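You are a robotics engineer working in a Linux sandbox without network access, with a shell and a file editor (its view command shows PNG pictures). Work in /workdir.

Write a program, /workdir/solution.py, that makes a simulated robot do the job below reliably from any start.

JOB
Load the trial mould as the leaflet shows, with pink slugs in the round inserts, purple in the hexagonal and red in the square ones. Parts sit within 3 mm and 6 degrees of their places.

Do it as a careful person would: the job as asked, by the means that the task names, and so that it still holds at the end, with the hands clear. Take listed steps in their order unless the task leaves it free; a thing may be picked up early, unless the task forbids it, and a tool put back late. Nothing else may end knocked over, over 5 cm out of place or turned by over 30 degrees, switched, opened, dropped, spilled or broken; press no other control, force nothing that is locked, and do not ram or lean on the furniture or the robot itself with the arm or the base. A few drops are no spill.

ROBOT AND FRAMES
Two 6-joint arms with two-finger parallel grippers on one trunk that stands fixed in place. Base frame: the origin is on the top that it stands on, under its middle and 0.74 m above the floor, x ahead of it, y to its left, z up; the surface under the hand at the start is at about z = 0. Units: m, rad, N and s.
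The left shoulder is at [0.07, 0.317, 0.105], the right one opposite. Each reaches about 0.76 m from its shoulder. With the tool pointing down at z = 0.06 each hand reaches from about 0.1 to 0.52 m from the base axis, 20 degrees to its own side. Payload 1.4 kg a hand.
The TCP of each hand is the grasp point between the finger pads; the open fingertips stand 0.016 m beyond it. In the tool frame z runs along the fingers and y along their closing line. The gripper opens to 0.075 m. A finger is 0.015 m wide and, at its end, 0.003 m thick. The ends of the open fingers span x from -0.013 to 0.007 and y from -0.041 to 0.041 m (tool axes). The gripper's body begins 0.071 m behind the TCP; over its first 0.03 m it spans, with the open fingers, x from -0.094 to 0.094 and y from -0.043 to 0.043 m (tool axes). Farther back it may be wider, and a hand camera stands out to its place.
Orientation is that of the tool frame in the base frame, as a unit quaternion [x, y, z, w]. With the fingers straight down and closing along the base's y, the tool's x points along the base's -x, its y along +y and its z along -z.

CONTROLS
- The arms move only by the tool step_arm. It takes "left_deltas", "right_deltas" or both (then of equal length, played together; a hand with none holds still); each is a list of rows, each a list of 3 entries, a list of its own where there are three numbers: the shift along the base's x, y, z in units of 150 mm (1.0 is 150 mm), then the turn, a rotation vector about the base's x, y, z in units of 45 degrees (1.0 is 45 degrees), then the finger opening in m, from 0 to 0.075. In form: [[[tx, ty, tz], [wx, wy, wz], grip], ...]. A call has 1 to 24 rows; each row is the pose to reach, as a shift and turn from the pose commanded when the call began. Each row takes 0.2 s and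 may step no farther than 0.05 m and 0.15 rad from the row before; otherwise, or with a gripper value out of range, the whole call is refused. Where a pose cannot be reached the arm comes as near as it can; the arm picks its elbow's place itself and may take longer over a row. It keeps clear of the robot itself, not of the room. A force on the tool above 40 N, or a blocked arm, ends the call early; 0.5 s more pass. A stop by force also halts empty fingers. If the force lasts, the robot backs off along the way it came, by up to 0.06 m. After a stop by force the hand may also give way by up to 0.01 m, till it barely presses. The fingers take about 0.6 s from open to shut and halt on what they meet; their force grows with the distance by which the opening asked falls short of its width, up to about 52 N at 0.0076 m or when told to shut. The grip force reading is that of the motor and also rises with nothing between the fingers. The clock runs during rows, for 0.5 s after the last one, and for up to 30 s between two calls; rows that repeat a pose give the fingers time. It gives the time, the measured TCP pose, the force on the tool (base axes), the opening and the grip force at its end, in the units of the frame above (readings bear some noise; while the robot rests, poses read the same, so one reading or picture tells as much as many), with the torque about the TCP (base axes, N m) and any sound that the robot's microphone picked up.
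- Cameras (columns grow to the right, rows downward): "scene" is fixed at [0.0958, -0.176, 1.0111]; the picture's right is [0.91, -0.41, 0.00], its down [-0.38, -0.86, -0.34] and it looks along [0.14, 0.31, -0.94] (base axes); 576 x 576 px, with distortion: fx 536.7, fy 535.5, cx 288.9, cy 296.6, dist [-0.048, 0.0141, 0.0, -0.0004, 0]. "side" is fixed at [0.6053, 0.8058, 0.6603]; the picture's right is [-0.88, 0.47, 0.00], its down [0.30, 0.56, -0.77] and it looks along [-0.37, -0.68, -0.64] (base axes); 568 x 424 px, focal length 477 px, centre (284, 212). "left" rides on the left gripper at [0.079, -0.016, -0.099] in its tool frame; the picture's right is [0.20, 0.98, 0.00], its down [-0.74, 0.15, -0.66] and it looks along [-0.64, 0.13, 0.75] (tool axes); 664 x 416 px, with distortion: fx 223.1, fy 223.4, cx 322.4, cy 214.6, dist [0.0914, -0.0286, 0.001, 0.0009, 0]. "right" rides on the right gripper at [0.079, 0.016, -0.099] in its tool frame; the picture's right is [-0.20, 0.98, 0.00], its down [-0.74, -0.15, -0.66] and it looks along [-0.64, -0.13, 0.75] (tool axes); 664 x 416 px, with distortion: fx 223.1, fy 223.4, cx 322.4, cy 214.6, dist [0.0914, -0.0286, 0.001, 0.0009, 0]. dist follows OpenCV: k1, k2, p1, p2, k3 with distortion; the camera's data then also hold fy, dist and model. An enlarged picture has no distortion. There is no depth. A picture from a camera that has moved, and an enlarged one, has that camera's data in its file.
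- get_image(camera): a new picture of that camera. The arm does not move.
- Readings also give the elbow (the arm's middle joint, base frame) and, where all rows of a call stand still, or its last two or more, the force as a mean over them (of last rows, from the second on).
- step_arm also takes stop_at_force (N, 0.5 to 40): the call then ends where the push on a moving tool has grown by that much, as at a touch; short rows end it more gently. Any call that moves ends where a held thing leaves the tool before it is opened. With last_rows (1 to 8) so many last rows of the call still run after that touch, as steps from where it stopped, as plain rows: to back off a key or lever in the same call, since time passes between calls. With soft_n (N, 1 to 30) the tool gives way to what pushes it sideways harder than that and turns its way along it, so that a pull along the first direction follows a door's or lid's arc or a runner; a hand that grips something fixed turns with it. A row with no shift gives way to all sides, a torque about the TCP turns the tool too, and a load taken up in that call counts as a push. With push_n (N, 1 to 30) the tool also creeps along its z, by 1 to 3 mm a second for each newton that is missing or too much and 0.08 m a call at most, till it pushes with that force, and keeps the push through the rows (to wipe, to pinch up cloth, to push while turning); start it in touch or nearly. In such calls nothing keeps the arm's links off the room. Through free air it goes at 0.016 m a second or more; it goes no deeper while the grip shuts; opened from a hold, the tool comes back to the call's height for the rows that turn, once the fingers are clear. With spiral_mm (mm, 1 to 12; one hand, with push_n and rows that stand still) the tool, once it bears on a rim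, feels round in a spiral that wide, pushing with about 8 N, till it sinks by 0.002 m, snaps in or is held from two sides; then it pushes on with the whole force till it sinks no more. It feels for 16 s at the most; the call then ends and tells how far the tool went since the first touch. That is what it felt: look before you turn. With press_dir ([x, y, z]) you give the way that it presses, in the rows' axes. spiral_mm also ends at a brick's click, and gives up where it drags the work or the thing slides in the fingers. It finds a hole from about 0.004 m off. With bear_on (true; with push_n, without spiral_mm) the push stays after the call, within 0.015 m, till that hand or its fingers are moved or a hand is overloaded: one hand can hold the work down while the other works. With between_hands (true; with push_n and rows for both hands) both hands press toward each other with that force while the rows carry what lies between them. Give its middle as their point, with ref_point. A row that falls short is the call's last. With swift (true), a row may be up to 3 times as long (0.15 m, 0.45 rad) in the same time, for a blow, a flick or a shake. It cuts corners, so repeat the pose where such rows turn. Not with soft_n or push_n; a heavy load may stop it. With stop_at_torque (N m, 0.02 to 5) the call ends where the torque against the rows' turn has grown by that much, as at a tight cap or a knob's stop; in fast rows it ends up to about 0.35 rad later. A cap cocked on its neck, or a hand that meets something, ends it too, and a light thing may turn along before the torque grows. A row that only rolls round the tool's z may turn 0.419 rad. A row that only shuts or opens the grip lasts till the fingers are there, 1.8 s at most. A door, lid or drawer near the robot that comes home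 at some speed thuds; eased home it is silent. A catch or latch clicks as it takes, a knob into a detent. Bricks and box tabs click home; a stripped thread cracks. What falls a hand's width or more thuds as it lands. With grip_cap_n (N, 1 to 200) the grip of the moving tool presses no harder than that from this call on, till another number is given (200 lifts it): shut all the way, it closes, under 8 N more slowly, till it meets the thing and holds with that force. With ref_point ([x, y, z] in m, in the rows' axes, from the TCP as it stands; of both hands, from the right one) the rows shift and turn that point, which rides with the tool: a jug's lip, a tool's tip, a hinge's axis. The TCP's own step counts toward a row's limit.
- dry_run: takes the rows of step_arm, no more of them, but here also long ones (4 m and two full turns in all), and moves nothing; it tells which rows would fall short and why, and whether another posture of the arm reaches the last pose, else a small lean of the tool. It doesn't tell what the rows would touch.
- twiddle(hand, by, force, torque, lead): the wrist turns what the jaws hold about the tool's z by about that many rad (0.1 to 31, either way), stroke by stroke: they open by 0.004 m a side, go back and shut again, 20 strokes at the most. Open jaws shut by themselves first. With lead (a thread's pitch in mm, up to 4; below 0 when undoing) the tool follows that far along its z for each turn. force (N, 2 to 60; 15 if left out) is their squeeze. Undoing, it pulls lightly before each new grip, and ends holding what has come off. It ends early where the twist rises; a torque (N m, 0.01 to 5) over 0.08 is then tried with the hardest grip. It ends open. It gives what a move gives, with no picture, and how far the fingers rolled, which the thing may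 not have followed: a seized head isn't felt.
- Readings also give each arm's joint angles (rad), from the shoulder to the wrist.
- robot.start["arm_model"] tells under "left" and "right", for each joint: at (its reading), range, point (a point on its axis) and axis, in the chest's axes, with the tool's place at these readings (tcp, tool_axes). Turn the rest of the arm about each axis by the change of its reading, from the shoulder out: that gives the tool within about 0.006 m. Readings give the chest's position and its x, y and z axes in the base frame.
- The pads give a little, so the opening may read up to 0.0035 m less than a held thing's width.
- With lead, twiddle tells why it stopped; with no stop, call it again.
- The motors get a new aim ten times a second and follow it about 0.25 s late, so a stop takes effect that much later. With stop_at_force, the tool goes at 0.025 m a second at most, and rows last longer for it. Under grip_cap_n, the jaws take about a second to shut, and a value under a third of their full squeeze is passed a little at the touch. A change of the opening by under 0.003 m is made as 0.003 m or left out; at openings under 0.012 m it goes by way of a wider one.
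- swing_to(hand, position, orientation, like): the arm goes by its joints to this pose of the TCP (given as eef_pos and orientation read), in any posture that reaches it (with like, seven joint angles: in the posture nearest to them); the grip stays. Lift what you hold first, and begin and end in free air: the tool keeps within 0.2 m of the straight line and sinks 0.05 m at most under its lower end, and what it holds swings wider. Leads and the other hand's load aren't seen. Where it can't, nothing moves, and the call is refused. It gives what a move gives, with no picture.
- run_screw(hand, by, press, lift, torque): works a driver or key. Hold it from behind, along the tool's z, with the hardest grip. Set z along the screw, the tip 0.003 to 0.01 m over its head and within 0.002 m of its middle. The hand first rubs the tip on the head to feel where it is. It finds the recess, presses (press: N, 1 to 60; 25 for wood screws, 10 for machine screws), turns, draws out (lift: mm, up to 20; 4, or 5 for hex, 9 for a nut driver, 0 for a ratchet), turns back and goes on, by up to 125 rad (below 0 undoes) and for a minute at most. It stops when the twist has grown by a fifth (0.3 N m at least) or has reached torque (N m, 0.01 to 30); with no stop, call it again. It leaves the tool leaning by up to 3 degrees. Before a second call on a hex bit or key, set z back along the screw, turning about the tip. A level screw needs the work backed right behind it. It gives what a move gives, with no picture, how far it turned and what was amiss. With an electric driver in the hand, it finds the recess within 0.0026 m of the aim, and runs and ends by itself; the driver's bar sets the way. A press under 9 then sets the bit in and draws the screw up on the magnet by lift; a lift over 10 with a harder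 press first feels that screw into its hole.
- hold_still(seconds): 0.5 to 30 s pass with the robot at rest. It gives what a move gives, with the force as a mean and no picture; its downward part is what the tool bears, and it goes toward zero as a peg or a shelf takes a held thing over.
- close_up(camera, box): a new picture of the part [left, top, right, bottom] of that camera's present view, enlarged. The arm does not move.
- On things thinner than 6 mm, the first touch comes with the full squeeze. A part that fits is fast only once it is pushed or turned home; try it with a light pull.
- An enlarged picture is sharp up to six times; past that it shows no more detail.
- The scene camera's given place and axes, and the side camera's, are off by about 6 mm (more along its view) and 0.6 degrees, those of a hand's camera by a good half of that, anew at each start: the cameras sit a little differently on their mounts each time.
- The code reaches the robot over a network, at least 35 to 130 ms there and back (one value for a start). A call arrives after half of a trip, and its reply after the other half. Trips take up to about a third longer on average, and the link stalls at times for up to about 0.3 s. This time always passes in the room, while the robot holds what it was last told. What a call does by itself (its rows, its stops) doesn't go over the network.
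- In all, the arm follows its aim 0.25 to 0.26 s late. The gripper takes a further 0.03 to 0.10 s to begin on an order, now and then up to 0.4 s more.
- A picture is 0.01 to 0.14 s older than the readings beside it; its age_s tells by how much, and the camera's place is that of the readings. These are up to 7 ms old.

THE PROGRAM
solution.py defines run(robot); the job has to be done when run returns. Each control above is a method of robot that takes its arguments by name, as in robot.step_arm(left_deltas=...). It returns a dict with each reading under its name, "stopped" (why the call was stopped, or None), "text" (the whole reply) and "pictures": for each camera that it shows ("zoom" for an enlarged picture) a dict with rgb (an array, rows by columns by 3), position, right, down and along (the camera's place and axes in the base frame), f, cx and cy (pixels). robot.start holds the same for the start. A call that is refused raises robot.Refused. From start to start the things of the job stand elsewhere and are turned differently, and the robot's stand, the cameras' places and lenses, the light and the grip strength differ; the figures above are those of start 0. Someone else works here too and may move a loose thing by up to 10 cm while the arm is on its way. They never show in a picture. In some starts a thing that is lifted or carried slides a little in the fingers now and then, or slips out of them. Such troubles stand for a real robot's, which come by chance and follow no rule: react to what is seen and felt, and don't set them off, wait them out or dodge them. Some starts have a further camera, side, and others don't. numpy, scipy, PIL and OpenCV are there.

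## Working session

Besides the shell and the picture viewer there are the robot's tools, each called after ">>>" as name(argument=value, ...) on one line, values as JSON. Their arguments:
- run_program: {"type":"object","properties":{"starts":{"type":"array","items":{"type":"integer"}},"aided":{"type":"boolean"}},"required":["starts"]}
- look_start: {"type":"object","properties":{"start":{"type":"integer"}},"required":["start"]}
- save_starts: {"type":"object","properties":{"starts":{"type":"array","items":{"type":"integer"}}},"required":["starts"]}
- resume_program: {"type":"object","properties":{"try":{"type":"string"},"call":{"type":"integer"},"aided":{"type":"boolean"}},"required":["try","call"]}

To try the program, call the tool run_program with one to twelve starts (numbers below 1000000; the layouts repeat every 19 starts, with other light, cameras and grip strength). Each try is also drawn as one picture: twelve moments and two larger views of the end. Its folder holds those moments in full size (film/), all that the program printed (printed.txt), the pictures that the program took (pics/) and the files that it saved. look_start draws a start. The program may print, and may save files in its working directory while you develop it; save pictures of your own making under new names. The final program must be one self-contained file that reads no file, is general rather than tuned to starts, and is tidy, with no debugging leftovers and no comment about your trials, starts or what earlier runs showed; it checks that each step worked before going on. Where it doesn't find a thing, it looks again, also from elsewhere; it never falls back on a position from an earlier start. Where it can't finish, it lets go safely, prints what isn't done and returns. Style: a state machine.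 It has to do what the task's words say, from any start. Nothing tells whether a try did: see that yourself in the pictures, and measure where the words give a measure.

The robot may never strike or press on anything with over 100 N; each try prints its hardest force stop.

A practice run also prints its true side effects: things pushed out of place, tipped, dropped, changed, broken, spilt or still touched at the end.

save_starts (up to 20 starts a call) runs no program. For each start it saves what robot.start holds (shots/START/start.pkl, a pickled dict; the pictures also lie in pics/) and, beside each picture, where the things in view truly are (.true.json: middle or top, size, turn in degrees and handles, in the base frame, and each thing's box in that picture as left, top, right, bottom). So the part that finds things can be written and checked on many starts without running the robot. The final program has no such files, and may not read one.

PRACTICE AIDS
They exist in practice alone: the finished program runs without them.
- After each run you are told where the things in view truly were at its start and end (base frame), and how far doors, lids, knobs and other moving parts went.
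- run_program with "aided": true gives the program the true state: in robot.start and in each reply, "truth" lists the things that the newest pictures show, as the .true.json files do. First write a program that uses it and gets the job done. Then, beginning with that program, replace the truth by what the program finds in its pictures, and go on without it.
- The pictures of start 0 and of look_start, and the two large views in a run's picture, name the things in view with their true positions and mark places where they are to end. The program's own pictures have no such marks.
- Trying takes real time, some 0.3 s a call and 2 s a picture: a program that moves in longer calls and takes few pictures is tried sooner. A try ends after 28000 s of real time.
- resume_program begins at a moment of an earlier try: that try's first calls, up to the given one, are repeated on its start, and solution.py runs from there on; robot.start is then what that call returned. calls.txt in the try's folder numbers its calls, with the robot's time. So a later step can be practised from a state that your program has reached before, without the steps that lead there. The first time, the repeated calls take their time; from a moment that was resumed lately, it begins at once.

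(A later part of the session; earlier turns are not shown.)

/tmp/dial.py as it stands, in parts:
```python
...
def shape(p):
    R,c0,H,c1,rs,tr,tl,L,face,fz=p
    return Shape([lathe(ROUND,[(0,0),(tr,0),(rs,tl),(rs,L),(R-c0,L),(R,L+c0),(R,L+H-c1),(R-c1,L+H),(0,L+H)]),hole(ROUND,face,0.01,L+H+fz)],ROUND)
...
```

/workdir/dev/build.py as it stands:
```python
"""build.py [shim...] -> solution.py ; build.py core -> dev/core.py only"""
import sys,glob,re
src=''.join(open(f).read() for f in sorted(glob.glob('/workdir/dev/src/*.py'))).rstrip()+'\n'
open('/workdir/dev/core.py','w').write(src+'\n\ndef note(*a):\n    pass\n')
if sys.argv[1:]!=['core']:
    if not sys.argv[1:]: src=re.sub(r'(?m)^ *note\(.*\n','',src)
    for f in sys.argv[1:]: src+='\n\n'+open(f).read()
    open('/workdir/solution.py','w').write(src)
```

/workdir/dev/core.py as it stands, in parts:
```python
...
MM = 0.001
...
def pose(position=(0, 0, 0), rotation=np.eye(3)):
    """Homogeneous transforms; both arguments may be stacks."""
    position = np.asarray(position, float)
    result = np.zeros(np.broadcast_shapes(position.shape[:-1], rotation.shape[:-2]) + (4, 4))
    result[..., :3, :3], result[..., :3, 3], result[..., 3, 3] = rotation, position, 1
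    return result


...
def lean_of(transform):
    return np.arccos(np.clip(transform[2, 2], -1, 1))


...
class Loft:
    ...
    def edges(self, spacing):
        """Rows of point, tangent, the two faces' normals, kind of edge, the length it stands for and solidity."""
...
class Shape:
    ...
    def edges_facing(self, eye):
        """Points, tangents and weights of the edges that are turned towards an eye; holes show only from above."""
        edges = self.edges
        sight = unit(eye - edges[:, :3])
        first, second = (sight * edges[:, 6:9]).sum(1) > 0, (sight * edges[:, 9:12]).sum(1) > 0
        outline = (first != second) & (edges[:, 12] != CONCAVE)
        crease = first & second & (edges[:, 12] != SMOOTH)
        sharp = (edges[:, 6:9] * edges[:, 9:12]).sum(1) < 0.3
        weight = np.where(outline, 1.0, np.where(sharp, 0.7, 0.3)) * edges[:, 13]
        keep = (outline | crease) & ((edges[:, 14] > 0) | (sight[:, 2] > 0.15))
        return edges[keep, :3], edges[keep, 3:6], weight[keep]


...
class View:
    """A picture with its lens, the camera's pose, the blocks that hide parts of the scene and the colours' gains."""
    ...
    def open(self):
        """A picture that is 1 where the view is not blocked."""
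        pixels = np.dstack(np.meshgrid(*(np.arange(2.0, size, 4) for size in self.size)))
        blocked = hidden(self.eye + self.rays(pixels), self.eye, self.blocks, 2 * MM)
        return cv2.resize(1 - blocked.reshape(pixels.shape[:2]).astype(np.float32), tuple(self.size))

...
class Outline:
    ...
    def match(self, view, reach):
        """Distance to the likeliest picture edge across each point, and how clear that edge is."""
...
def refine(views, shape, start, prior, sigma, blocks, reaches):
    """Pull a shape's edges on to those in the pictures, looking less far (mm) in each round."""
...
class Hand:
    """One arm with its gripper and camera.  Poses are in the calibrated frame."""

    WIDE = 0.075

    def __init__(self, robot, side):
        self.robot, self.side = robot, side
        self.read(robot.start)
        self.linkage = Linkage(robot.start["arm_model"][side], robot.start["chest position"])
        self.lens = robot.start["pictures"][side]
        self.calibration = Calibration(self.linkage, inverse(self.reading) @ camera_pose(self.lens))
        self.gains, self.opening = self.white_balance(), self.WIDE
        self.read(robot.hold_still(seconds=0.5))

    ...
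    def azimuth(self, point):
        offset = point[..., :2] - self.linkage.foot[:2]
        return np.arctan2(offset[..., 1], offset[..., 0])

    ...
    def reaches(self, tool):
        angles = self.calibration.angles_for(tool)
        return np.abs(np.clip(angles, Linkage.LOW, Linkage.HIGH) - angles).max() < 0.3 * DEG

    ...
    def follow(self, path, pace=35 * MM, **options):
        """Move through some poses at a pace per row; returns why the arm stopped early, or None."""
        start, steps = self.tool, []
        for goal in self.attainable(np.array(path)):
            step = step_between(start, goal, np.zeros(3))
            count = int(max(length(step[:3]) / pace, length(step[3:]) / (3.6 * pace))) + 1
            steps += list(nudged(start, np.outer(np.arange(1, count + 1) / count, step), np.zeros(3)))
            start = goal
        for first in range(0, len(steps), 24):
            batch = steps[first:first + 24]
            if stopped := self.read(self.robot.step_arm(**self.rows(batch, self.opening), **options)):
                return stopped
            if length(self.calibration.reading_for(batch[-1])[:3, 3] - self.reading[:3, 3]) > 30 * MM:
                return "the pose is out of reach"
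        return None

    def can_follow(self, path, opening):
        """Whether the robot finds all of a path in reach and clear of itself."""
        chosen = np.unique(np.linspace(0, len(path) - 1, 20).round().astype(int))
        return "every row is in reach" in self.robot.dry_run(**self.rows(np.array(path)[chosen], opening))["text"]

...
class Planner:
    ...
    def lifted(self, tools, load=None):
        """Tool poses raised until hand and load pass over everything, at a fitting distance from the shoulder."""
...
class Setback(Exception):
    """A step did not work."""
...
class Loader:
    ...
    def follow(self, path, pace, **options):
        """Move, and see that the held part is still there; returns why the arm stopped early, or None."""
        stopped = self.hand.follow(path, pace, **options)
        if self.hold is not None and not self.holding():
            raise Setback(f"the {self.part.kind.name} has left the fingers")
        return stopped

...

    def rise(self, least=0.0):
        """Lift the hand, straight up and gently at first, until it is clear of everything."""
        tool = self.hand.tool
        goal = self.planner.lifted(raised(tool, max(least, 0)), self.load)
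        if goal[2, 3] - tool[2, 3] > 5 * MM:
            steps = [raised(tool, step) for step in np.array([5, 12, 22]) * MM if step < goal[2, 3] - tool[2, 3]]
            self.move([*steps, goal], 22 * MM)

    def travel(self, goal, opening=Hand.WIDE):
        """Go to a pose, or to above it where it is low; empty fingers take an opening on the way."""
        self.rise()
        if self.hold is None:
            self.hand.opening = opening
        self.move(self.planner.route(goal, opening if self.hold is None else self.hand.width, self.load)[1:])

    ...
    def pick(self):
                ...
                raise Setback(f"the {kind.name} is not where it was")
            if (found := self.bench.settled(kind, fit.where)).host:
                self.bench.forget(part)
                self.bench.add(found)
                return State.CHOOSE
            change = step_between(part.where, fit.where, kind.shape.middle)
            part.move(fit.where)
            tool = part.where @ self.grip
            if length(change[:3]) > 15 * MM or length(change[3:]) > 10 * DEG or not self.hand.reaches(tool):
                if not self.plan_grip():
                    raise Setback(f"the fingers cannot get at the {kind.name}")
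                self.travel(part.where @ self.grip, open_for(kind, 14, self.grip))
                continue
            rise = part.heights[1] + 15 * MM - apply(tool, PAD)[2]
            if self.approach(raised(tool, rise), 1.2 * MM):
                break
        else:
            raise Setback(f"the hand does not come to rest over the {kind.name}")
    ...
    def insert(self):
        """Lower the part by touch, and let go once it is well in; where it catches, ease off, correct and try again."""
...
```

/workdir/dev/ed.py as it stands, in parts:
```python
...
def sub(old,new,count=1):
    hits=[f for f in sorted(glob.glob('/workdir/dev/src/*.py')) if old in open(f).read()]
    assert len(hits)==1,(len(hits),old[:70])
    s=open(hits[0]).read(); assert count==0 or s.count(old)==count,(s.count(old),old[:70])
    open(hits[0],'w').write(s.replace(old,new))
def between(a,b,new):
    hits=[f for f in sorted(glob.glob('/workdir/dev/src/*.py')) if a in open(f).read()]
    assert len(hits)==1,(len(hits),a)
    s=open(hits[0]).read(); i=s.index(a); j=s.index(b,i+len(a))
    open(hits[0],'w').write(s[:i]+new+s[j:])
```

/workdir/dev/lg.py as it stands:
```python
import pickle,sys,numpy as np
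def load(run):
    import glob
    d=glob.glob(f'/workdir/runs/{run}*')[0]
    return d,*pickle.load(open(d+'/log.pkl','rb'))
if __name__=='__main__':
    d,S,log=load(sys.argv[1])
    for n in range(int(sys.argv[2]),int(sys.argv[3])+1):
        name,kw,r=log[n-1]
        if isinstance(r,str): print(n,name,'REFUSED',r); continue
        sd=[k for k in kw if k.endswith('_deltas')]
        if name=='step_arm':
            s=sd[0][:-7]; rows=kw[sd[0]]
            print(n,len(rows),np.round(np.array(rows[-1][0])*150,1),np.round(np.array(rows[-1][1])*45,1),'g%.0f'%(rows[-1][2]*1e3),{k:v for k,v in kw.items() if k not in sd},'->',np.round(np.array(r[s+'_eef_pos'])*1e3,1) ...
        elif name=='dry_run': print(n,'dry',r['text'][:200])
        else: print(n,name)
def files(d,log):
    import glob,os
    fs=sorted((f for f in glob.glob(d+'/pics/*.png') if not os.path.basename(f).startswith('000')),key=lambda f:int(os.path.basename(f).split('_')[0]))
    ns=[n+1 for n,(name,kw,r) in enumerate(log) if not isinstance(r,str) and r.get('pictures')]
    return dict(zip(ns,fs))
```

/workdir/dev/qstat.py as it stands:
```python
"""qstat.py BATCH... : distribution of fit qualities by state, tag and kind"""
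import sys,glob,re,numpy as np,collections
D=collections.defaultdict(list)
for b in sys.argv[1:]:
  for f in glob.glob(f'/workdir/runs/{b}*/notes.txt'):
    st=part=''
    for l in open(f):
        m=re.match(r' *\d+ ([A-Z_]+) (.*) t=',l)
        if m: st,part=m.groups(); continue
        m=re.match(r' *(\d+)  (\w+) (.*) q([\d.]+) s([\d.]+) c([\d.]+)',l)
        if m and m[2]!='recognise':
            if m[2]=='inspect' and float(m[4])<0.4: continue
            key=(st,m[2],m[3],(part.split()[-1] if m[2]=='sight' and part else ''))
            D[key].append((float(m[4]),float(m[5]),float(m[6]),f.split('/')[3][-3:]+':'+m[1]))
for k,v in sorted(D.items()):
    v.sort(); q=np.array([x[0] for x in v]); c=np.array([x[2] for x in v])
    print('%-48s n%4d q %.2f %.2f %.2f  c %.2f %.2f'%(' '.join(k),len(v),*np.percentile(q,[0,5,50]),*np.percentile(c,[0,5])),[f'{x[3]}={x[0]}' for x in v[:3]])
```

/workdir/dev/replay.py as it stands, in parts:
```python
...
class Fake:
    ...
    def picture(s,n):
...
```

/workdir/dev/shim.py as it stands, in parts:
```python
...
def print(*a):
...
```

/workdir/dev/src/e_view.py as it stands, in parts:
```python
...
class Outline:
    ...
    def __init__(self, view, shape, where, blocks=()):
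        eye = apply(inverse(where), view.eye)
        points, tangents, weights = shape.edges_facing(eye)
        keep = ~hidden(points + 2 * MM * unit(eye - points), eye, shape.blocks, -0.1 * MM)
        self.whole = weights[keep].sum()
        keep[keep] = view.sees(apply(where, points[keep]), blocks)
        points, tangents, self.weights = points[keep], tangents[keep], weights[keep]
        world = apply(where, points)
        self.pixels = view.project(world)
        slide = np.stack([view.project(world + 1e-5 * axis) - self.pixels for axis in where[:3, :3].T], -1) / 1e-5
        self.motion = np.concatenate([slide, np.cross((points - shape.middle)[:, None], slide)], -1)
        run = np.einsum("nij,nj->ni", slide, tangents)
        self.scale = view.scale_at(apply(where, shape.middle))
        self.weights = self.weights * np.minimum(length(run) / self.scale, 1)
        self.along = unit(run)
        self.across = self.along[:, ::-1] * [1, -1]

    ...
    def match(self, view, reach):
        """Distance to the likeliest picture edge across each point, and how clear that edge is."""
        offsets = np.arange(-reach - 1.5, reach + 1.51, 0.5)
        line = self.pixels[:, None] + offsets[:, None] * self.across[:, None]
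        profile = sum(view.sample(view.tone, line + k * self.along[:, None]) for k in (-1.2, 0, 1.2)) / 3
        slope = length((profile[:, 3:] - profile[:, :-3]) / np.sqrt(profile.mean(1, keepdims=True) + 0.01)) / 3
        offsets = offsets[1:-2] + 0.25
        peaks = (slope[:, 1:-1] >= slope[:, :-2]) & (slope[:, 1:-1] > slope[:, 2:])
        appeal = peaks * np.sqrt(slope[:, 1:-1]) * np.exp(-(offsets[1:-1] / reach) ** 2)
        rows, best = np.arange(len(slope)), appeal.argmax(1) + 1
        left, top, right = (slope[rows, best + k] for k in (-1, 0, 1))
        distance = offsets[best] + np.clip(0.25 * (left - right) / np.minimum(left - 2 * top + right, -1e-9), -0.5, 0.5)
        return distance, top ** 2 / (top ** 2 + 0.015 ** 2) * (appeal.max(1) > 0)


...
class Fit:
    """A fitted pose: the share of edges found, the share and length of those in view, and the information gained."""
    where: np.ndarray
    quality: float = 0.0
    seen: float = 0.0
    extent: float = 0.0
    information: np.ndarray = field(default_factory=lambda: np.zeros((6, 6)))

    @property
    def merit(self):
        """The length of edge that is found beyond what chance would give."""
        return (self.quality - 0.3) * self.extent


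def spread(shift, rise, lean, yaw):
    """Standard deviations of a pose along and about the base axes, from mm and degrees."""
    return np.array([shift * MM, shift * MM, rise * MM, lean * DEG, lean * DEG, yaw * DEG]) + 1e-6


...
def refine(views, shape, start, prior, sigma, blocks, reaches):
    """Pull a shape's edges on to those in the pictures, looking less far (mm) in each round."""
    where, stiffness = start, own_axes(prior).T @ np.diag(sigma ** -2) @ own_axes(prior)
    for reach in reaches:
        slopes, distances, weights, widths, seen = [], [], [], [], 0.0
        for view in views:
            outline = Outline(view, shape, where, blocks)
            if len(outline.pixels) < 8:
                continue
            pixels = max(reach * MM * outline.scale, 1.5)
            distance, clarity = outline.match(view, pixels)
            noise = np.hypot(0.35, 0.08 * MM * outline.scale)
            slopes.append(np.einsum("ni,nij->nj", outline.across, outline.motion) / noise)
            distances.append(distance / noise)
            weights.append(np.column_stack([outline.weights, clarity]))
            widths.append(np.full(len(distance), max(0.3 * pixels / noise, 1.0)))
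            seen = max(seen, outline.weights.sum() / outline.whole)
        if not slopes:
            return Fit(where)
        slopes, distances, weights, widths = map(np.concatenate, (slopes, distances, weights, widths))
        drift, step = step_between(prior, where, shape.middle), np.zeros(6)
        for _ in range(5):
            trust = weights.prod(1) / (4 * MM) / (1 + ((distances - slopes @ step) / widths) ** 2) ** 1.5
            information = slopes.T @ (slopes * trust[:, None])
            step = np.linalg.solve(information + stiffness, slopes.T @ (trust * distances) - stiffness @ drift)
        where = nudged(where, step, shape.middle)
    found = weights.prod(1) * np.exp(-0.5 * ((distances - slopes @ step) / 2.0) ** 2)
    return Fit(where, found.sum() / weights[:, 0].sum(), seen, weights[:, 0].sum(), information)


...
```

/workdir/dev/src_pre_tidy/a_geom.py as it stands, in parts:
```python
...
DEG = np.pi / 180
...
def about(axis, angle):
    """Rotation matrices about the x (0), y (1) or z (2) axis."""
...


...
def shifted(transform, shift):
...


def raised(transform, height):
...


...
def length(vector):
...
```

```bash
cd /workdir && python dev/qstat.py 041 | cut -c1-170; python - <<'E'
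import sys,cv2,glob,numpy as np,re
sys.path.insert(0,'/workdir/dev')
from lg import *
for d in sorted(glob.glob('runs/041*')):
    run=d.split('/')[1]; _,S,log=load(run); F=files(_,log)
    for l in open(d+'/notes.txt'):
        m=re.match(r' *(\d+)  check hexagonal insert q([\d.]+)',l)
        if m:
            im=cv2.imread(F[int(m[1])])[...,::-1]; h,w=im.shape[:2]
            c=im[h//2-20:h//2+80,w//2-60:w//2+60].reshape(-1,3)
            print(run,m[1],m[2],np.percentile(c,[20,50,90],axis=0).astype(int).tolist())
E
```

```text
ALIGN hold guide pin                             n 110 q 0.71 0.78 0.87  c 0.00 0.00 ['076:531=0.71', '109:630=0.73', '097:538=0.75']
ALIGN hold hexagonal insert                      n  58 q 0.64 0.74 0.81  c 0.00 0.00 ['029:634=0.64', '029:258=0.68', '087:231=0.74']
ALIGN hold lid                                   n  24 q 0.77 0.79 0.83  c 0.00 0.00 ['029:1167=0.77', '087:701=0.79', '087:703=0.8']
ALIGN hold pink slug                             n  57 q 0.85 0.88 0.91  c 0.00 0.00 ['029:918=0.85', '076:451=0.85', '029:991=0.87']
ALIGN hold purple slug                           n  53 q 0.86 0.88 0.94  c 0.00 0.00 ['029:1019=0.86', '087:511=0.87', '515:523=0.87']
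ALIGN hold red slug                              n  59 q 0.85 0.87 0.91  c 0.00 0.00 ['311:383=0.85', '087:463=0.86', '109:396=0.87']
ALIGN hold round insert                          n  55 q 0.83 0.84 0.89  c 0.00 0.00 ['076:332=0.83', '087:342=0.83', '311:361=0.83']
ALIGN hold square insert                         n  55 q 0.77 0.84 0.89  c 0.00 0.00 ['087:370=0.77', '076:304=0.77', '311:312=0.83']
ALIGN hold thermometer                           n  28 q 0.85 0.87 0.90  c 0.00 0.00 ['129:639=0.85', '076:649=0.87', '515:724=0.88']
ALIGN sight lid thermometer                      n  28 q 0.73 0.80 0.85  c 0.00 0.00 ['029:1189=0.73', '515:724=0.8', '515:730=0.81']
ALIGN sight mould insert                         n 168 q 0.57 0.65 0.73  c 0.00 0.00 ['029:811=0.57', '087:339=0.59', '087:342=0.59']
ALIGN sight mould lid                            n  24 q 0.48 0.54 0.61  c 0.00 0.00 ['105:698=0.48', '076:626=0.54', '109:677=0.54']
ALIGN sight mould pin                            n 110 q 0.57 0.61 0.68  c 0.00 0.00 ['087:538=0.57', '087:563=0.6', '087:584=0.6']
ALIGN sight mould slug                           n 169 q 0.58 0.60 0.68  c 0.00 0.00 ['029:941=0.58', '087:489=0.59', '087:514=0.59']
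CALIBRATE learn mould                            n  84 q 0.63 0.67 0.73  c 0.00 0.00 ['087:26=0.63', '097:23=0.65', '311:14=0.65']
CARRY hold guide pin                             n  48 q 0.77 0.80 0.86  c 0.00 0.00 ['076:501=0.77', '097:534=0.79', '154:455=0.8']
CARRY hold hexagonal insert                      n  25 q 0.67 0.68 0.77  c 0.00 0.00 ['190:175=0.67', '311:283=0.68', '076:274=0.68']
CARRY hold lid                                   n  12 q 0.70 0.71 0.73  c 0.00 0.00 ['097:608=0.7', '087:698=0.71', '076:621=0.71']
CARRY hold pink slug                             n  24 q 0.82 0.84 0.89  c 0.00 0.00 ['087:409=0.82', '105:440=0.84', '076:371=0.85']
CARRY hold purple slug                           n  24 q 0.90 0.90 0.93  c 0.00 0.00 ['087:507=0.9', '087:434=0.9', '076:474=0.9']
CARRY hold red slug                              n  24 q 0.90 0.92 0.93  c 0.00 0.00 ['087:456=0.9', '109:487=0.92', '311:376=0.92']
CARRY hold round insert                          n  25 q 0.81 0.84 0.89  c 0.00 0.00 ['311:192=0.81', '109:199=0.84', '109:362=0.85']
CARRY hold square insert                         n  24 q 0.76 0.85 0.90  c 0.00 0.00 ['311:254=0.76', '087:250=0.85', '087:363=0.86']
CARRY hold thermometer                           n  12 q 0.80 0.82 0.87  c 0.00 0.00 ['076:641=0.8', '087:718=0.84', '097:629=0.85']
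CHECK check guide pin                            n  48 q 0.65 0.72 0.85  c 0.00 0.00 ['109:639=0.65', '076:514=0.71', '076:536=0.72']
CHECK check hexagonal insert                     n  24 q 0.54 0.62 0.77  c 0.00 0.00 ['029:645=0.54', '029:262=0.62', '076:240=0.65']
CHECK check lid                                  n  12 q 0.79 0.81 0.87  c 0.00 0.00 ['076:631=0.79', '097:617=0.83', '087:708=0.84']
CHECK check pink slug                            n  24 q 0.75 0.78 0.84  c 0.00 0.00 ['029:926=0.75', '076:463=0.78', '076:387=0.8']
CHECK check purple slug                          n  24 q 0.75 0.75 0.81  c 0.00 0.00 ['097:472=0.75', '087:446=0.75', '311:411=0.76']
CHECK check red slug                             n  24 q 0.76 0.77 0.83  c 0.00 0.00 ['076:436=0.76', '076:361=0.77', '097:338=0.78']
CHECK check round insert                         n  25 q 0.80 0.80 0.85  c 0.00 0.00 ['109:379=0.8', '311:365=0.8', '029:879=0.82']
CHECK check square insert                        n  24 q 0.75 0.81 0.86  c 0.00 0.00 ['087:375=0.75', '076:310=0.81', '097:287=0.83']
CHECK check thermometer                          n  12 q 0.76 0.77 0.83  c 0.00 0.00 ['154:561=0.76', '087:729=0.78', '515:737=0.8']
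PICK pick guide pin                              n  86 q 0.68 0.74 0.84  c 0.62 0.85 ['076:493=0.68', '076:518=0.68', '076:495=0.7']
PICK pick hexagonal insert                       n  56 q 0.06 0.68 0.80  c 0.00 0.53 ['029:386=0.06', '145:208=0.09', '029:384=0.68']
PICK pick lid                                    n  26 q 0.71 0.74 0.80  c 0.85 0.85 ['076:615=0.71', '109:668=0.74', '076:613=0.74']
PICK pick pink slug                              n  48 q 0.78 0.79 0.84  c 1.00 1.00 ['087:404=0.78', '311:440=0.78', '076:367=0.79']
PICK pick purple slug                            n  49 q 0.29 0.85 0.90  c 0.00 0.91 ['129:430=0.29', '076:467=0.84', '076:391=0.85']
PICK pick red slug                               n  48 q 0.85 0.86 0.90  c 0.95 0.95 ['087:450=0.85', '076:414=0.86', '097:389=0.86']
PICK pick round insert                           n  59 q 0.75 0.76 0.80  c 0.52 0.64 ['087:197=0.75', '087:326=0.75', '087:324=0.75']
PICK pick square insert                          n  56 q 0.09 0.61 0.85  c 0.00 0.55 ['105:176=0.09', '109:221=0.15', '154:188=0.3']
PICK pick thermometer                            n  26 q 0.73 0.76 0.84  c 0.73 0.73 ['076:635=0.73', '076:637=0.76', '087:712=0.77']
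REVIEW inspect guide pin                         n  52 q 0.71 0.74 0.82  c 0.39 0.52 ['087:637=0.71', '311:636=0.71', '087:682=0.73']
REVIEW inspect hexagonal insert                  n  71 q 0.41 0.41 0.62  c 0.84 0.84 ['109:229=0.41', '311:236=0.41', '029:324=0.41']
REVIEW inspect lid                               n  16 q 0.40 0.41 0.76  c 0.62 0.65 ['029:1152=0.4', '129:600=0.41', '029:1144=0.42']
REVIEW inspect pink slug                         n  31 q 0.79 0.80 0.85  c 0.14 0.17 ['029:1148=0.79', '097:586=0.79', '076:597=0.8']
REVIEW inspect purple slug                       n  27 q 0.73 0.74 0.81  c 0.98 0.99 ['087:631=0.73', '076:598=0.74', '087:676=0.74']
REVIEW inspect red slug                          n  28 q 0.70 0.72 0.80  c 1.00 1.00 ['087:629=0.7', '087:674=0.71', '076:599=0.73']
REVIEW inspect round insert                      n  73 q 0.40 0.41 0.53  c 0.00 0.00 ['029:841=0.4', '515:305=0.4', '029:309=0.41']
REVIEW inspect square insert                     n  57 q 0.41 0.43 0.85  c 0.00 0.00 ['311:230=0.41', '515:311=0.42', '145:217=0.42']
REVIEW inspect thermometer                       n  12 q 0.86 0.86 0.89  c 0.93 0.94 ['076:660=0.86', '311:688=0.86', '087:733=0.86']
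REVIEW sight mould                               n  74 q 0.62 0.64 0.70  c 0.00 0.00 ['076:589=0.62', '087:622=0.62', '087:667=0.62']
SURVEY learn mould                               n 108 q 0.00 0.00 0.73  c 0.00 0.00 ['029:134=0.0', '029:160=0.0', '029:96=0.0']
041_start1029 262 0.62 [[251, 249, 247], [254, 254, 254], [255, 255, 255]]
041_start1029 645 0.54 [[251, 250, 247], [254, 254, 254], [255, 255, 255]]
041_start1076 240 0.65 [[254, 237, 228], [255, 254, 242], [255, 255, 246]]
041_start1076 287 0.71 [[202, 188, 181], [233, 215, 207], [254, 233, 222]]
041_start1087 239 0.74 [[152, 156, 151], [166, 170, 165], [181, 186, 181]]
041_start1087 320 0.77 [[124, 128, 124], [135, 139, 134], [154, 158, 153]]
041_start1097 212 0.77 [[201, 184, 173], [216, 199, 188], [226, 210, 201]]
041_start1097 263 0.72 [[166, 152, 142], [191, 175, 164], [208, 192, 183]]
041_start1105 258 0.83 [[148, 137, 124], [160, 147, 133], [179, 165, 150]]
041_start1105 308 0.85 [[102, 93, 83], [131, 121, 109], [154, 141, 129]]
041_start1109 299 0.79 [[143, 153, 165], [152, 164, 177], [166, 178, 193]]
041_start1109 350 0.79 [[155, 166, 179], [165, 177, 191], [181, 194, 210]]
041_start1129 208 0.81 [[190, 172, 157], [207, 187, 171], [233, 211, 194]]
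041_start1129 255 0.85 [[154, 140, 127], [191, 173, 157], [235, 212, 194]]
041_start1145 254 0.82 [[204, 207, 211], [227, 230, 235], [253, 255, 255]]
041_start1145 301 0.75 [[180, 185, 189], [214, 218, 223], [241, 244, 249]]
041_start1154 136 0.82 [[168, 156, 143], [187, 175, 160], [208, 194, 179]]
041_start1154 182 0.77 [[145, 135, 122], [169, 157, 143], [189, 177, 162]]
041_start1190 143 0.83 [[147, 162, 176], [164, 181, 198], [183, 202, 222]]
041_start1190 189 0.78 [[132, 146, 159], [156, 172, 187], [174, 192, 209]]
041_start311 295 0.76 [[88, 85, 80], [97, 94, 89], [105, 101, 96]]
041_start311 343 0.77 [[100, 97, 91], [107, 104, 98], [117, 114, 108]]
041_start515 229 0.76 [[200, 192, 178], [221, 213, 199], [246, 236, 221]]
041_start515 282 0.73 [[177, 170, 158], [206, 198, 184], [231, 222, 208]]
```

```bash
cd /workdir && cp -r dev/src dev/src_041 && grep -n "extent\|edges_facing" dev/src/* && cat dev/ed.py && python - <<'E'
import sys; sys.path.insert(0,'dev')
from ed import *
sub('''"""Points, tangents and weights of the edges that are turned towards an eye; holes show only from above."""''',
    '''"""Points, tangents, weights and creases of the edges that face an eye; holes show only from above."""''')
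sub("return edges[keep, :3], edges[keep, 3:6], weight[keep]","return edges[keep, :3], edges[keep, 3:6], weight[keep], crease[keep]")
sub("points, tangents, weights = shape.edges_facing(eye)","points, tangents, weights, creases = shape.edges_facing(eye)")
sub("points, tangents, self.weights = points[keep], tangents[keep], weights[keep]","points, tangents, self.weights, self.creases = points[keep], tangents[keep], weights[keep], creases[keep]")
sub('''        """Distance to the likeliest picture edge across each point, and how clear that edge is."""''',
    '''        """Distance to the likeliest edge across each point, how clear it is, and whether glare hides a crease there."""''')
sub("return distance, top ** 2 / (top ** 2 + 0.015 ** 2) * (appeal.max(1) > 0)",
    "clarity = top ** 2 / (top ** 2 + 0.015 ** 2) * (appeal.max(1) > 0)\n        return distance, clarity, self.creases & (profile.mean((1, 2)) > 0.97)")
sub("distance, clarity = outline.match(view, pixels)","distance, clarity, glare = outline.match(view, pixels)")
sub("weights.append(np.column_stack([outline.weights, clarity]))","weights.append(outline.weights[:, None] * np.column_stack([clarity, 1 - 0.8 * glare * (1 - clarity)]))\n            extent += outline.weights.sum()")
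sub("slopes, distances, weights, widths, seen = [], [], [], [], 0.0","slopes, distances, weights, widths, seen, extent = [], [], [], [], 0.0, 0.0")
sub("trust = weights.prod(1) / (4 * MM)","trust = weights[:, 0] / (4 * MM)")
sub("""    found = weights.prod(1) * np.exp(-0.5 * ((distances - slopes @ step) / 2.0) ** 2)
    return Fit(where, found.sum() / weights[:, 0].sum(), seen, weights[:, 0].sum(), information)""",
"""    found = weights[:, 0] @ np.exp(-0.5 * ((distances - slopes @ step) / 2.0) ** 2)
    return Fit(where, found / weights[:, 1].sum(), seen, found - 0.3 * extent, information)""")
between('''    """A fitted pose: the share''','''def spread(''','''    """A fitted pose."""
    where: np.ndarray
    quality: float = 0.0    # the share of the edges that is found
    seen: float = 0.0       # the share of the edges that is in view
    merit: float = 0.0      # the length of edge that is found beyond what chance would give
    information: np.ndarray = field(default_factory=lambda: np.zeros((6, 6)))


''')
E
sed -n '/^@dataclass/,/^def spread/p' dev/src/e_view.py
```

```text
dev/src/c_shapes.py:105:    def edges_facing(self, eye):
dev/src/e_view.py:102:        points, tangents, weights = shape.edges_facing(eye)
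dev/src/e_view.py:154:    extent: float = 0.0
dev/src/e_view.py:160:        return (self.quality - 0.3) * self.extent
import glob
def sub(old,new,count=1):
    hits=[f for f in sorted(glob.glob('/workdir/dev/src/*.py')) if old in open(f).read()]
    assert len(hits)==1,(len(hits),old[:70])
    s=open(hits[0]).read(); assert count==0 or s.count(old)==count,(s.count(old),old[:70])
    open(hits[0],'w').write(s.replace(old,new))
def between(a,b,new):
    hits=[f for f in sorted(glob.glob('/workdir/dev/src/*.py')) if a in open(f).read()]
    assert len(hits)==1,(len(hits),a)
    s=open(hits[0]).read(); i=s.index(a); j=s.index(b,i+len(a))
    open(hits[0],'w').write(s[:i]+new+s[j:])
@dataclass
class Fit:
    """A fitted pose."""
    where: np.ndarray
    quality: float = 0.0    # the share of the edges that is found
    seen: float = 0.0       # the share of the edges that is in view
    merit: float = 0.0      # the length of edge that is found beyond what chance would give
    information: np.ndarray = field(default_factory=lambda: np.zeros((6, 6)))


def spread(shift, rise, lean, yaw):
```

```bash
cd /workdir && grep -n "Fit(" dev/src/*.py; (UPTO=860 nohup python dev/cap.py 041_start1029 > /tmp/cap1.log 2>&1 &); (UPTO=340 nohup python dev/cap.py 041_start1076 041_start1145 > /tmp/cap2.log 2>&1 &) ; cp solution.py /tmp/sol_041.py; cat > solution.py <<'E'
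import numpy as np
def run(robot):
    p=np.array(robot.start['right_eef_pos']); print(p)
    foot=np.array(robot.start['arm_model']['right'][0]['point'] if isinstance(robot.start.get('arm_model',{}).get('right'),list) else [0.02,-0.3,0])
    for name,d in dict(none=(0,0),px=(1,0),nx=(-1,0),py=(0,1),ny=(0,-1),out=(0.68,0.73),diag=(0.7,-0.7)).items():
        for s in (2,4,8):
            rows=[[[d[0]*s/150,d[1]*s/150,z/150],[0,0,0],0.0] for z in (5,10,15,20,25,30,40,50,60,80)]
            t=robot.dry_run(right_deltas=rows)['text']
            print(name,s,t[:160].replace('\n',' '))
            if name=='none': break
E
```

```text
dev/src/e_view.py:188:            return Fit(where)
dev/src/e_view.py:197:    return Fit(where, found / weights[:, 1].sum(), seen, found - 0.3 * extent, information)
```

>>> resume_program(try="041_start1105", call=346)

```text
start 1105: the program ran to its end; ended at 443 s after 19 calls; force stops 0; side effects: tm round0 is still touched; picture: runs/042_start1105/film.png
truly, at the start (base frame, m): mould base middle [0.213, -0.347, 0.014], turned -77.0 degrees; round insert middle [0.113, -0.199, 0.014], turned -78.0 degrees; silicone slug middle [0.158, -0.634, 0.015], turned -101.0 degrees; hexagonal insert middle [0.12, -0.056, 0.014], turned -76.0 degrees; round insert middle [0.182, -0.124, 0.014], turned -128.0 degrees; silicone slug middle [0.217, -0.591, 0.015], turned -101.0 degrees; silicone slug middle [0.179, -0.528, 0.015], turned -101.0 degrees; square insert middle [0.339, -0.115, 0.014], turned -56.0 degrees; silicone slug middle [0.207, -0.644, 0.015], turned -101.0 degrees; square insert middle [0.25, -0.107, 0.014], turned -123.0 degrees; silicone slug middle [0.168, -0.581, 0.015], turned -101.0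 degrees; guide pin middle [0.448, -0.028, 0.041], turned -100.0 degrees; hexagonal insert middle [0.32, -0.201, 0.014], turned -94.0 degrees; guide pin middle [0.439, -0.075, 0.041], turned -100.0 degrees; guide pin middle [0.431, -0.123, 0.041], turned -100.0 degrees; guide pin middle [0.422, -0.17, 0.041], turned -100.0 degrees
truly, at the end (base frame, m): mould base middle [0.213, -0.347, 0.014], turned -77.0 degrees; round insert middle [0.115, -0.196, 0.023], turned -78.0 degrees; silicone slug middle [0.158, -0.634, 0.015], turned -101.0 degrees; hexagonal insert middle [0.186, -0.354, 0.028], turned 103.0 degrees; round insert middle [0.229, -0.292, 0.028], turned 151.0 degrees; silicone slug middle [0.217, -0.591, 0.015], turned -101.0 degrees; silicone slug middle [0.179, -0.528, 0.015], turned -101.0 degrees; square insert middle [0.252, -0.389, 0.028], turned -77.0 degrees; silicone slug middle [0.207, -0.644, 0.015], turned -101.0 degrees; square insert middle [0.197, -0.402, 0.028], turned 103.0 degrees; silicone slug middle [0.168, -0.581, 0.015], turned -101.0 degrees; guide pin middle [0.448, -0.028, 0.041], turned -100.0 degrees; hexagonal insert middle [0.241, -0.341, 0.028], turned -77.0 degrees; guide pin middle [0.439, -0.075, 0.041], turned -100.0 degrees; guide pin middle [0.431, -0.123, 0.041], turned -100.0 degrees; guide pin middle [0.422, -0.17, 0.041], turned -100.0 degrees
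[ 0.1108 -0.2028  0.0442]
none 2 right hand would fall short: row 1, 2, 3, 4, 5, 6, 7, 8, 9, 10 (row 1: the arm would meet the robot's body; short by 0.005 m and 0.0 rad; another posture of the
px 2 every row is in reach
px 4 every row is in reach
px 8 every row is in reach
nx 2 right hand would fall short: row 1, 2, 3, 4, 5, 6, 7, 8, 9, 10 (row 1: the arm would meet the robot's body; short by 0.006 m and 0.0 rad; another posture of the
nx 4 right hand would fall short: row 1, 2, 3, 4, 5, 6, 7, 8, 9, 10 (row 1: the arm would meet the robot's body; short by 0.007 m and 0.0 rad; another posture of the
nx 8 right hand would fall short: row 1, 2, 3, 4, 5, 6, 7, 8, 9, 10 (row 1: the arm would meet the robot's body; short by 0.01 m and 0.0 rad; another posture of the 
py 2 right hand would fall short: row 1, 2, 3, 4, 5, 6, 7, 8, 9, 10 (row 1: the arm would meet the robot's body; short by 0.006 m and 0.0 rad; another posture of the
py 4 every row is in reach
py 8 every row is in reach
ny 2 right hand would fall short: row 1, 2, 3, 4, 5, 6, 7, 8, 9, 10 (row 1: the arm would meet the robot's body; short by 0.006 m and 0.0 rad; another posture of the
ny 4 right hand would fall short: row 1, 2, 3, 4, 5, 6, 7, 8, 9, 10 (row 1: the arm would meet the robot's body; short by 0.007 m and 0.0 rad; another posture of the
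ny 8 right hand would fall short: row 1, 2, 3, 4, 5, 6, 7, 8, 9, 10 (row 1: the arm would meet the robot's body; short by 0.01 m and 0.0 rad; another posture of the 
out 2 every row is in reach
out 4 every row is in reach
out 8 every row is in reach
diag 2 every row is in reach
diag 4 every row is in reach
diag 8 every row is in reach
```

```bash
cd /workdir && python - <<'E'
import sys; sys.path.insert(0,'dev')
from ed import *
between('''    def rise(self, least=0.0):''','''    def travel(''','''    def rise(self, least=0.0):
        """Lift the hand gently until it is clear of everything: straight up, or round the arm if that is in the way."""
        hand, height = self.hand, self.hand.tool[2, 3] + least
        for outward in (0, 4 * MM, 4 * MM):
            tool = shifted(hand.tool, outward * about(2, hand.azimuth(hand.tool[:3, 3]))[:, 0])
            goal = self.planner.lifted(raised(tool, max(height - tool[2, 3], 0)), self.load)
            steps = [raised(tool, step) for step in np.array([5, 12, 22]) * MM if step < goal[2, 3] - tool[2, 3]]
            stopped = steps and self.follow([*steps, goal], 22 * MM)
            if stopped != Hand.BLOCKED:
                break
        if stopped:
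            raise Setback(f"the arm stopped: {stopped}")

''')
sub('''    WIDE = 0.075
''','''    WIDE = 0.075
    BLOCKED = "the pose is out of reach"
''')
sub('''                return "the pose is out of reach"''','''                return self.BLOCKED''')
sub('''            if length(change[:3]) > 15 * MM or length(change[3:]) > 10 * DEG or not self.hand.reaches(tool):
''','''            blocked = not hand.reaches(tool) or attempt > 1 and not hand.can_follow([tool], hand.opening)
            if blocked or length(change[:3]) > 15 * MM or length(change[3:]) > 10 * DEG:
''')
E
sed -n 1,103p dev/src/a_geom.py; cat /tmp/cap*.log
```

```text
"""Load the trial mould: inserts, slugs, guide pins, lid and thermometer, in the leaflet's order.

One arm does the job, guided by its hand camera.  Every part is a small edge model that is fitted
to the pictures.  Views of the mould calibrate the arm; each held part is then measured in the
fingers, steered over its hole, lowered by touch, let go and checked by sight.
"""
from copy import copy
from dataclasses import dataclass, field, replace
from enum import Enum, auto
from functools import cached_property

import cv2
import numpy as np
from scipy.optimize import least_squares
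from scipy.spatial import ConvexHull
from scipy.spatial.transform import Rotation

MM = 0.001
DEG = np.pi / 180
UP = np.array([0.0, 0.0, 1.0])
DOWN = np.diag([-1.0, 1.0, -1.0])


# ---------------------------------------------------------------------------- poses

def turn(vector):
    """Rotation matrices from rotation vectors."""
    vector = np.asarray(vector, float)
    return Rotation.from_rotvec(vector.reshape(-1, 3)).as_matrix().reshape(vector.shape[:-1] + (3, 3))


def about(axis, angle):
    """Rotation matrices about the x (0), y (1) or z (2) axis."""
    return turn(np.multiply.outer(angle, np.eye(3)[axis]))


def rotvec(matrix):
    return Rotation.from_matrix(matrix[..., :3, :3]).as_rotvec()


def pose(position=(0, 0, 0), rotation=np.eye(3)):
    """Homogeneous transforms; both arguments may be stacks."""
    position = np.asarray(position, float)
    result = np.zeros(np.broadcast_shapes(position.shape[:-1], rotation.shape[:-2]) + (4, 4))
    result[..., :3, :3], result[..., :3, 3], result[..., 3, 3] = rotation, position, 1
    return result


def flat_pose(x, y, z=0.0, yaw=0.0):
    return pose((x, y, z), about(2, yaw))


def inverse(transform):
    return np.linalg.inv(transform)


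def apply(transform, points):
    points = np.asarray(points, float)
    if transform.ndim == 2:
        return points @ transform[:3, :3].T + transform[:3, 3]
    return points @ np.swapaxes(transform[..., :3, :3], -1, -2) + transform[..., None, :3, 3]


def shifted(transform, shift):
    return pose(shift) @ transform


def raised(transform, height):
    return shifted(transform, np.multiply.outer(height, UP))


def nudged(transform, step, pivot):
    """The transform after a small shift and turn about a pivot, all in its own axes."""
    rotation = turn(step[..., 3:])
    return transform @ pose(step[..., :3] + pivot - rotation @ pivot, rotation)


def step_between(start, end, pivot):
    """The step with which nudged() leads from one transform to the other."""
    change = inverse(start) @ end
    return np.concatenate([change[..., :3, :3] @ pivot + change[..., :3, 3] - pivot, rotvec(change)], -1)


def yaw_of(transform):
    return np.arctan2(transform[..., 1, 0], transform[..., 0, 0])


def lean_of(transform):
    return np.arccos(np.clip(transform[2, 2], -1, 1))


def levelled(transform, z):
    return flat_pose(transform[0, 3], transform[1, 3], z, yaw_of(transform))


def unit(vector):
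    return vector / np.maximum(np.linalg.norm(vector, axis=-1, keepdims=True), 1e-12)


def length(vector):
    return np.linalg.norm(vector, axis=-1)
```

```bash
cd /workdir && python dev/build.py core; for i in $(seq 1 55); do if [ $(cat /tmp/cap1.log /tmp/cap2.log | wc -l) -ge 3 ]; then break; fi; sleep 10; done; cat /tmp/cap*.log
```

```text
041_start1076 246 340 661
041_start1145 248 340 663
```

```bash
cd /workdir && cat > dev/glare.py <<'E'
"""glare.py RUN... : old and new quality of the saved fits"""
import sys,pickle,cv2,numpy as np
sys.path.insert(0,'/workdir/dev')
from replay import Fake
import core as m
K={k.name:k for k in m.KINDS}
for run in sys.argv[1:]:
    r=Fake(run)
    for c in pickle.load(open(f'/workdir/cases/{run}.pkl','rb')):
        if c['kind'] not in('hexagonal insert','thermometer','lid') and not (c['kind']=='mould' and c['tag']=='learn'): continue
        if c['q']<0.3: continue
        views=[m.View(r.picture(n),cam,b) for n,cam,b in c['views']]
        f=m.refine(views,K[c['kind']].shape,c['where'],c['where'],c['sigma'],c['blocks'],(0.5,0.4))
        if f.quality-c['q']>0.02 or (c['tag']=='inspect'): print(run[-4:],c['n'],c['tag'],c['kind'][:9],'%.2f -> %.2f'%(c['q'],f.quality),'s%.2f'%f.seen,np.round(c['where'][:3,3]*1000).astype(int),int(np.degrees(m.lean_of(c['where']))))
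E
python dev/glare.py 041_start1076 041_start1145; cat /tmp/cap1.log
```

```text
1076 41 recognise hexagonal 0.61 -> 0.65 s0.83 [ 351 -295    0] 0
1076 65 recognise hexagonal 0.61 -> 0.67 s0.86 [ 352 -295    0] 0
1076 116 recognise hexagonal 0.80 -> 0.84 s0.51 [ 356 -295    1] 0
1076 166 recognise hexagonal 0.64 -> 0.68 s0.84 [180 -99   2] 1
1076 182 recognise hexagonal 0.63 -> 0.65 s0.86 [ 180 -100    1] 0
1076 221 pick hexagonal 0.77 -> 0.81 s0.87 [ 355 -292    0] 0
1076 240 check hexagonal 0.65 -> 0.68 s0.69 [ 254 -366   14] 0
1076 269 pick hexagonal 0.76 -> 0.79 s0.86 [180 -99   2] 0
1145 29 recognise lid 0.47 -> 0.51 s0.53 [ 180 -626   -1] 1
1145 36 recognise hexagonal 0.80 -> 0.84 s0.86 [ 278 -192    1] 0
1145 38 recognise hexagonal 0.71 -> 0.73 s0.93 [191 -53   2] 0
1145 56 recognise lid 0.39 -> 0.42 s0.75 [ 183 -620   -1] 0
1145 85 recognise lid 0.42 -> 0.44 s0.66 [ 182 -624   -1] 0
1145 104 recognise lid 0.52 -> 0.58 s0.79 [ 182 -631   -4] 0
1145 104 recognise lid 0.39 -> 0.43 s0.77 [ 587 -463    0] 0
1145 105 recognise hexagonal 0.30 -> 0.33 s0.63 [ 122 -660    3] 1
1145 168 recognise hexagonal 0.75 -> 0.77 s0.72 [193 -49   3] 0
1145 215 inspect hexagonal 0.48 -> 0.52 s0.61 [ 188 -342   16] 3
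1145 216 inspect hexagonal 0.41 -> 0.44 s0.62 [ 239 -358   14] 3
1145 223 inspect hexagonal 0.42 -> 0.47 s0.62 [ 187 -348   13] 3
1145 224 inspect hexagonal 0.41 -> 0.42 s0.61 [ 240 -363   13] 5
```

```bash
cd /workdir && for i in $(seq 1 56); do if [ $(cat /tmp/cap1.log | wc -l) -ge 1 ]; then break; fi; sleep 10; done; cat /tmp/cap1.log
```

```text
041_start1029 671 860 1206
```

```bash
cd /workdir && python dev/glare.py 041_start1029 | awk '{print $2,$3,$4,$5,$7,$8,$9,$10,$11,$12,$13}' | awk '$5>0.5 || $2=="inspect"' | tr '\n' ';' | sed 's/recognise/r/g; s/hexagonal/h/g; s/inspect/INS/g'
```

```text
64 r h 0.63 0.71 s0.90 [ 333 -212 -1] 0;145 r h 0.71 0.78 s0.88 [ 337 -206 2] 1;166 r h 0.60 0.68 s0.88 [ 334 -203 2] 1;181 r h 0.62 0.70 s0.86 [ 331 -203 0] 2;197 r h 0.61 0.67 s0.87 [132 -61 4] 0 ;198 r h 0.65 0.73 s0.83 [ 330 -207 1] 0;241 pick h 0.73 0.81 s0.87 [ 334 -207 2] 0;243 pick h 0.77 0.81 s0.84 [ 333 -207 1] 0;248 hold h 0.81 0.85 s0.67 [ 333 -207 89] 0;258 hold h 0.68 0.79 s0.67 [ 253 -349 32] 0;262 check h 0.62 0.73 s0.61 [ 253 -349 15] 0;293 pick h 0.68 0.74 s0.85 [132 -59 5] 1 ;306 INS h 0.58 0.70 s0.61 [ 252 -348 14] 0;310 INS h 0.44 0.44 s0.68 [ 193 -358 16] 3;314 INS h 0.52 0.65 s0.67 [ 252 -348 14] 0;317 INS h 0.50 0.51 s0.69 [ 192 -360 17] 2;321 INS h 0.45 0.60 s0.69 [ 252 -347 15] 1;324 INS h 0.41 0.42 s0.62 [ 197 -356 15] 3;328 r h 0.62 0.67 s0.85 [130 -55 5] 1 ;329 r h 0.65 0.68 s0.85 [130 -55 5] 1 ;330 r h 0.57 0.64 s0.85 [130 -55 5] 1 ;340 r h 0.69 0.74 s0.85 [130 -55 4] 1 ;341 r h 0.63 0.69 s0.85 [131 -55 4] 1 ;342 r h 0.65 0.71 s0.85 [131 -55 4] 1 ;351 r h 0.59 0.65 s0.85 [131 -55 5] 1 ;352 r h 0.69 0.73 s0.85 [131 -55 4] 1 ;353 r h 0.66 0.70 s0.85 [131 -55 4] 1 ;360 r h 0.76 0.81 s0.22 [135 -52 35] 148 ;371 r h 0.60 0.66 s0.86 [130 -57 5] 1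 ;372 r h 0.61 0.66 s0.86 [130 -57 5] 1 ;373 r h 0.61 0.66 s0.86 [130 -57 5] 1 ;384 pick h 0.68 0.73 s0.85 [129 -54 5] 1 ;392 INS h 0.53 0.66 s0.61 [ 252 -348 14] 0;396 INS h 0.43 0.46 s0.67 [ 195 -358 13] 3;400 INS h 0.61 0.71 s0.67 [ 252 -347 14] 0;403 INS h 0.49 0.51 s0.68 [ 192 -359 17] 2;407 INS h 0.48 0.63 s0.68 [ 252 -348 15] 1;410 INS h 0.37 0.37 s0.61 [ 198 -357 12] 2;421 r h 0.52 0.60 s0.72 [ 532 -506 20] 89;460 r h 0.56 0.61 s0.48 [ 563 -181 18] 89;506 r h 0.47 0.55 s0.59 [ 543 -500 19] 89;530 r h 0.45 0.53 s0.85 [ 543 -513 18] 90;546 r h 0.44 0.51 s0.77 [ 559 -275 18] 91;566 r h 0.57 0.65 s0.31 [ 550 -161 19] 92;574 r h 0.64 0.74 s0.33 [ 560 -162 17] 92;581 r h 0.72 0.81 s0.74 [ 75 -58 33] 178;594 r h 0.61 0.68 s0.77 [ 74 -58 5] 1;603 r h 0.69 0.75 s0.88 [ 76 -59 4] 0;618 r h 0.73 0.82 s0.85 [ 76 -59 33] 179;624 pick h 0.74 0.78 s0.85 [ 74 -56 5] 1;626 pick h 0.76 0.79 s0.85 [ 74 -56 6] 1;630 hold h 0.70 0.74 s0.63 [ 75 -55 87] 1;637 hold h 0.75 0.79 s0.66 [ 195 -359 34] 0;640 hold h 0.77 0.82 s0.65 [ 197 -361 32] 0;645 check h 0.54 0.68 s0.62 [ 196 -360 15] 1;651 INS h 0.51 0.65 s0.61 [ 252 -348 14] 0;655 INS h 0.50 0.63 s0.68 [ 197 -360 14] 1;659 INS h 0.60 0.71 s0.67 [ 251 -348 14] 0;662 INS h 0.47 0.58 s0.68 [ 197 -361 14] 0;666 INS h 0.59 0.74 s0.68 [ 252 -348 15] 1;669 INS h 0.46 0.57 s0.61 [ 197 -361 14] 1;673 r h 0.59 0.69 s0.68 [ 197 -360 14] 1;674 r h 0.56 0.68 s0.68 [ 197 -360 14] 1;678 r h 0.49 0.56 s0.42 [ 253 -348 16] 4;689 r h 0.50 0.60 s0.68 [ 197 -360 14] 0;702 r h 0.56 0.62 s0.73 [ 196 -352 54] 151;703 r h 0.48 0.54 s0.58 [ 197 -352 56] 153;707 r h 0.63 0.77 s0.48 [ 252 -347 15] 1;717 r h 0.72 0.74 s0.87 [ 197 -361 15] 1;725 r h 0.44 0.53 s0.80 [ 197 -364 28] 28;726 r h 0.48 0.54 s0.74 [ 196 -350 55] 152;728 r h 0.58 0.70 s0.36 [ 252 -347 15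] 3;738 r h 0.75 0.81 s0.39 [ 194 -362 16] 4;739 r h 0.72 0.78 s0.39 [ 195 -362 16] 4;750 r h 0.64 0.74 s0.68 [ 196 -359 14] 1;751 r h 0.59 0.72 s0.68 [ 196 -359 15] 1;757 r h 0.53 0.58 s0.80 [ 159 -295 56] 88;765 r h 0.65 0.72 s0.61 [ 197 -362 13] 0;766 r h 0.48 0.56 s0.78 [ 201 -364 29] 26;769 r h 0.51 0.65 s0.38 [ 251 -350 15] 1;781 r h 0.66 0.69 s0.65 [ 197 -360 13] 1;782 r h 0.64 0.67 s0.65 [ 197 -360 12] 1;837 INS h 0.51 0.64 s0.61 [ 252 -348 14] 0;839 INS h 0.57 0.64 s0.68 [ 196 -360 14] 1;845 INS h 0.55 0.65 s0.67 [ 251 -348 14] 0;846 INS h 0.54 0.65 s0.68 [ 196 -360 14] 0;851 INS h 0.62 0.75 s0.68 [ 252 -348 15] 1;852 INS h 0.44 0.55 s0.62 [ 197 -361 14] 1;
```

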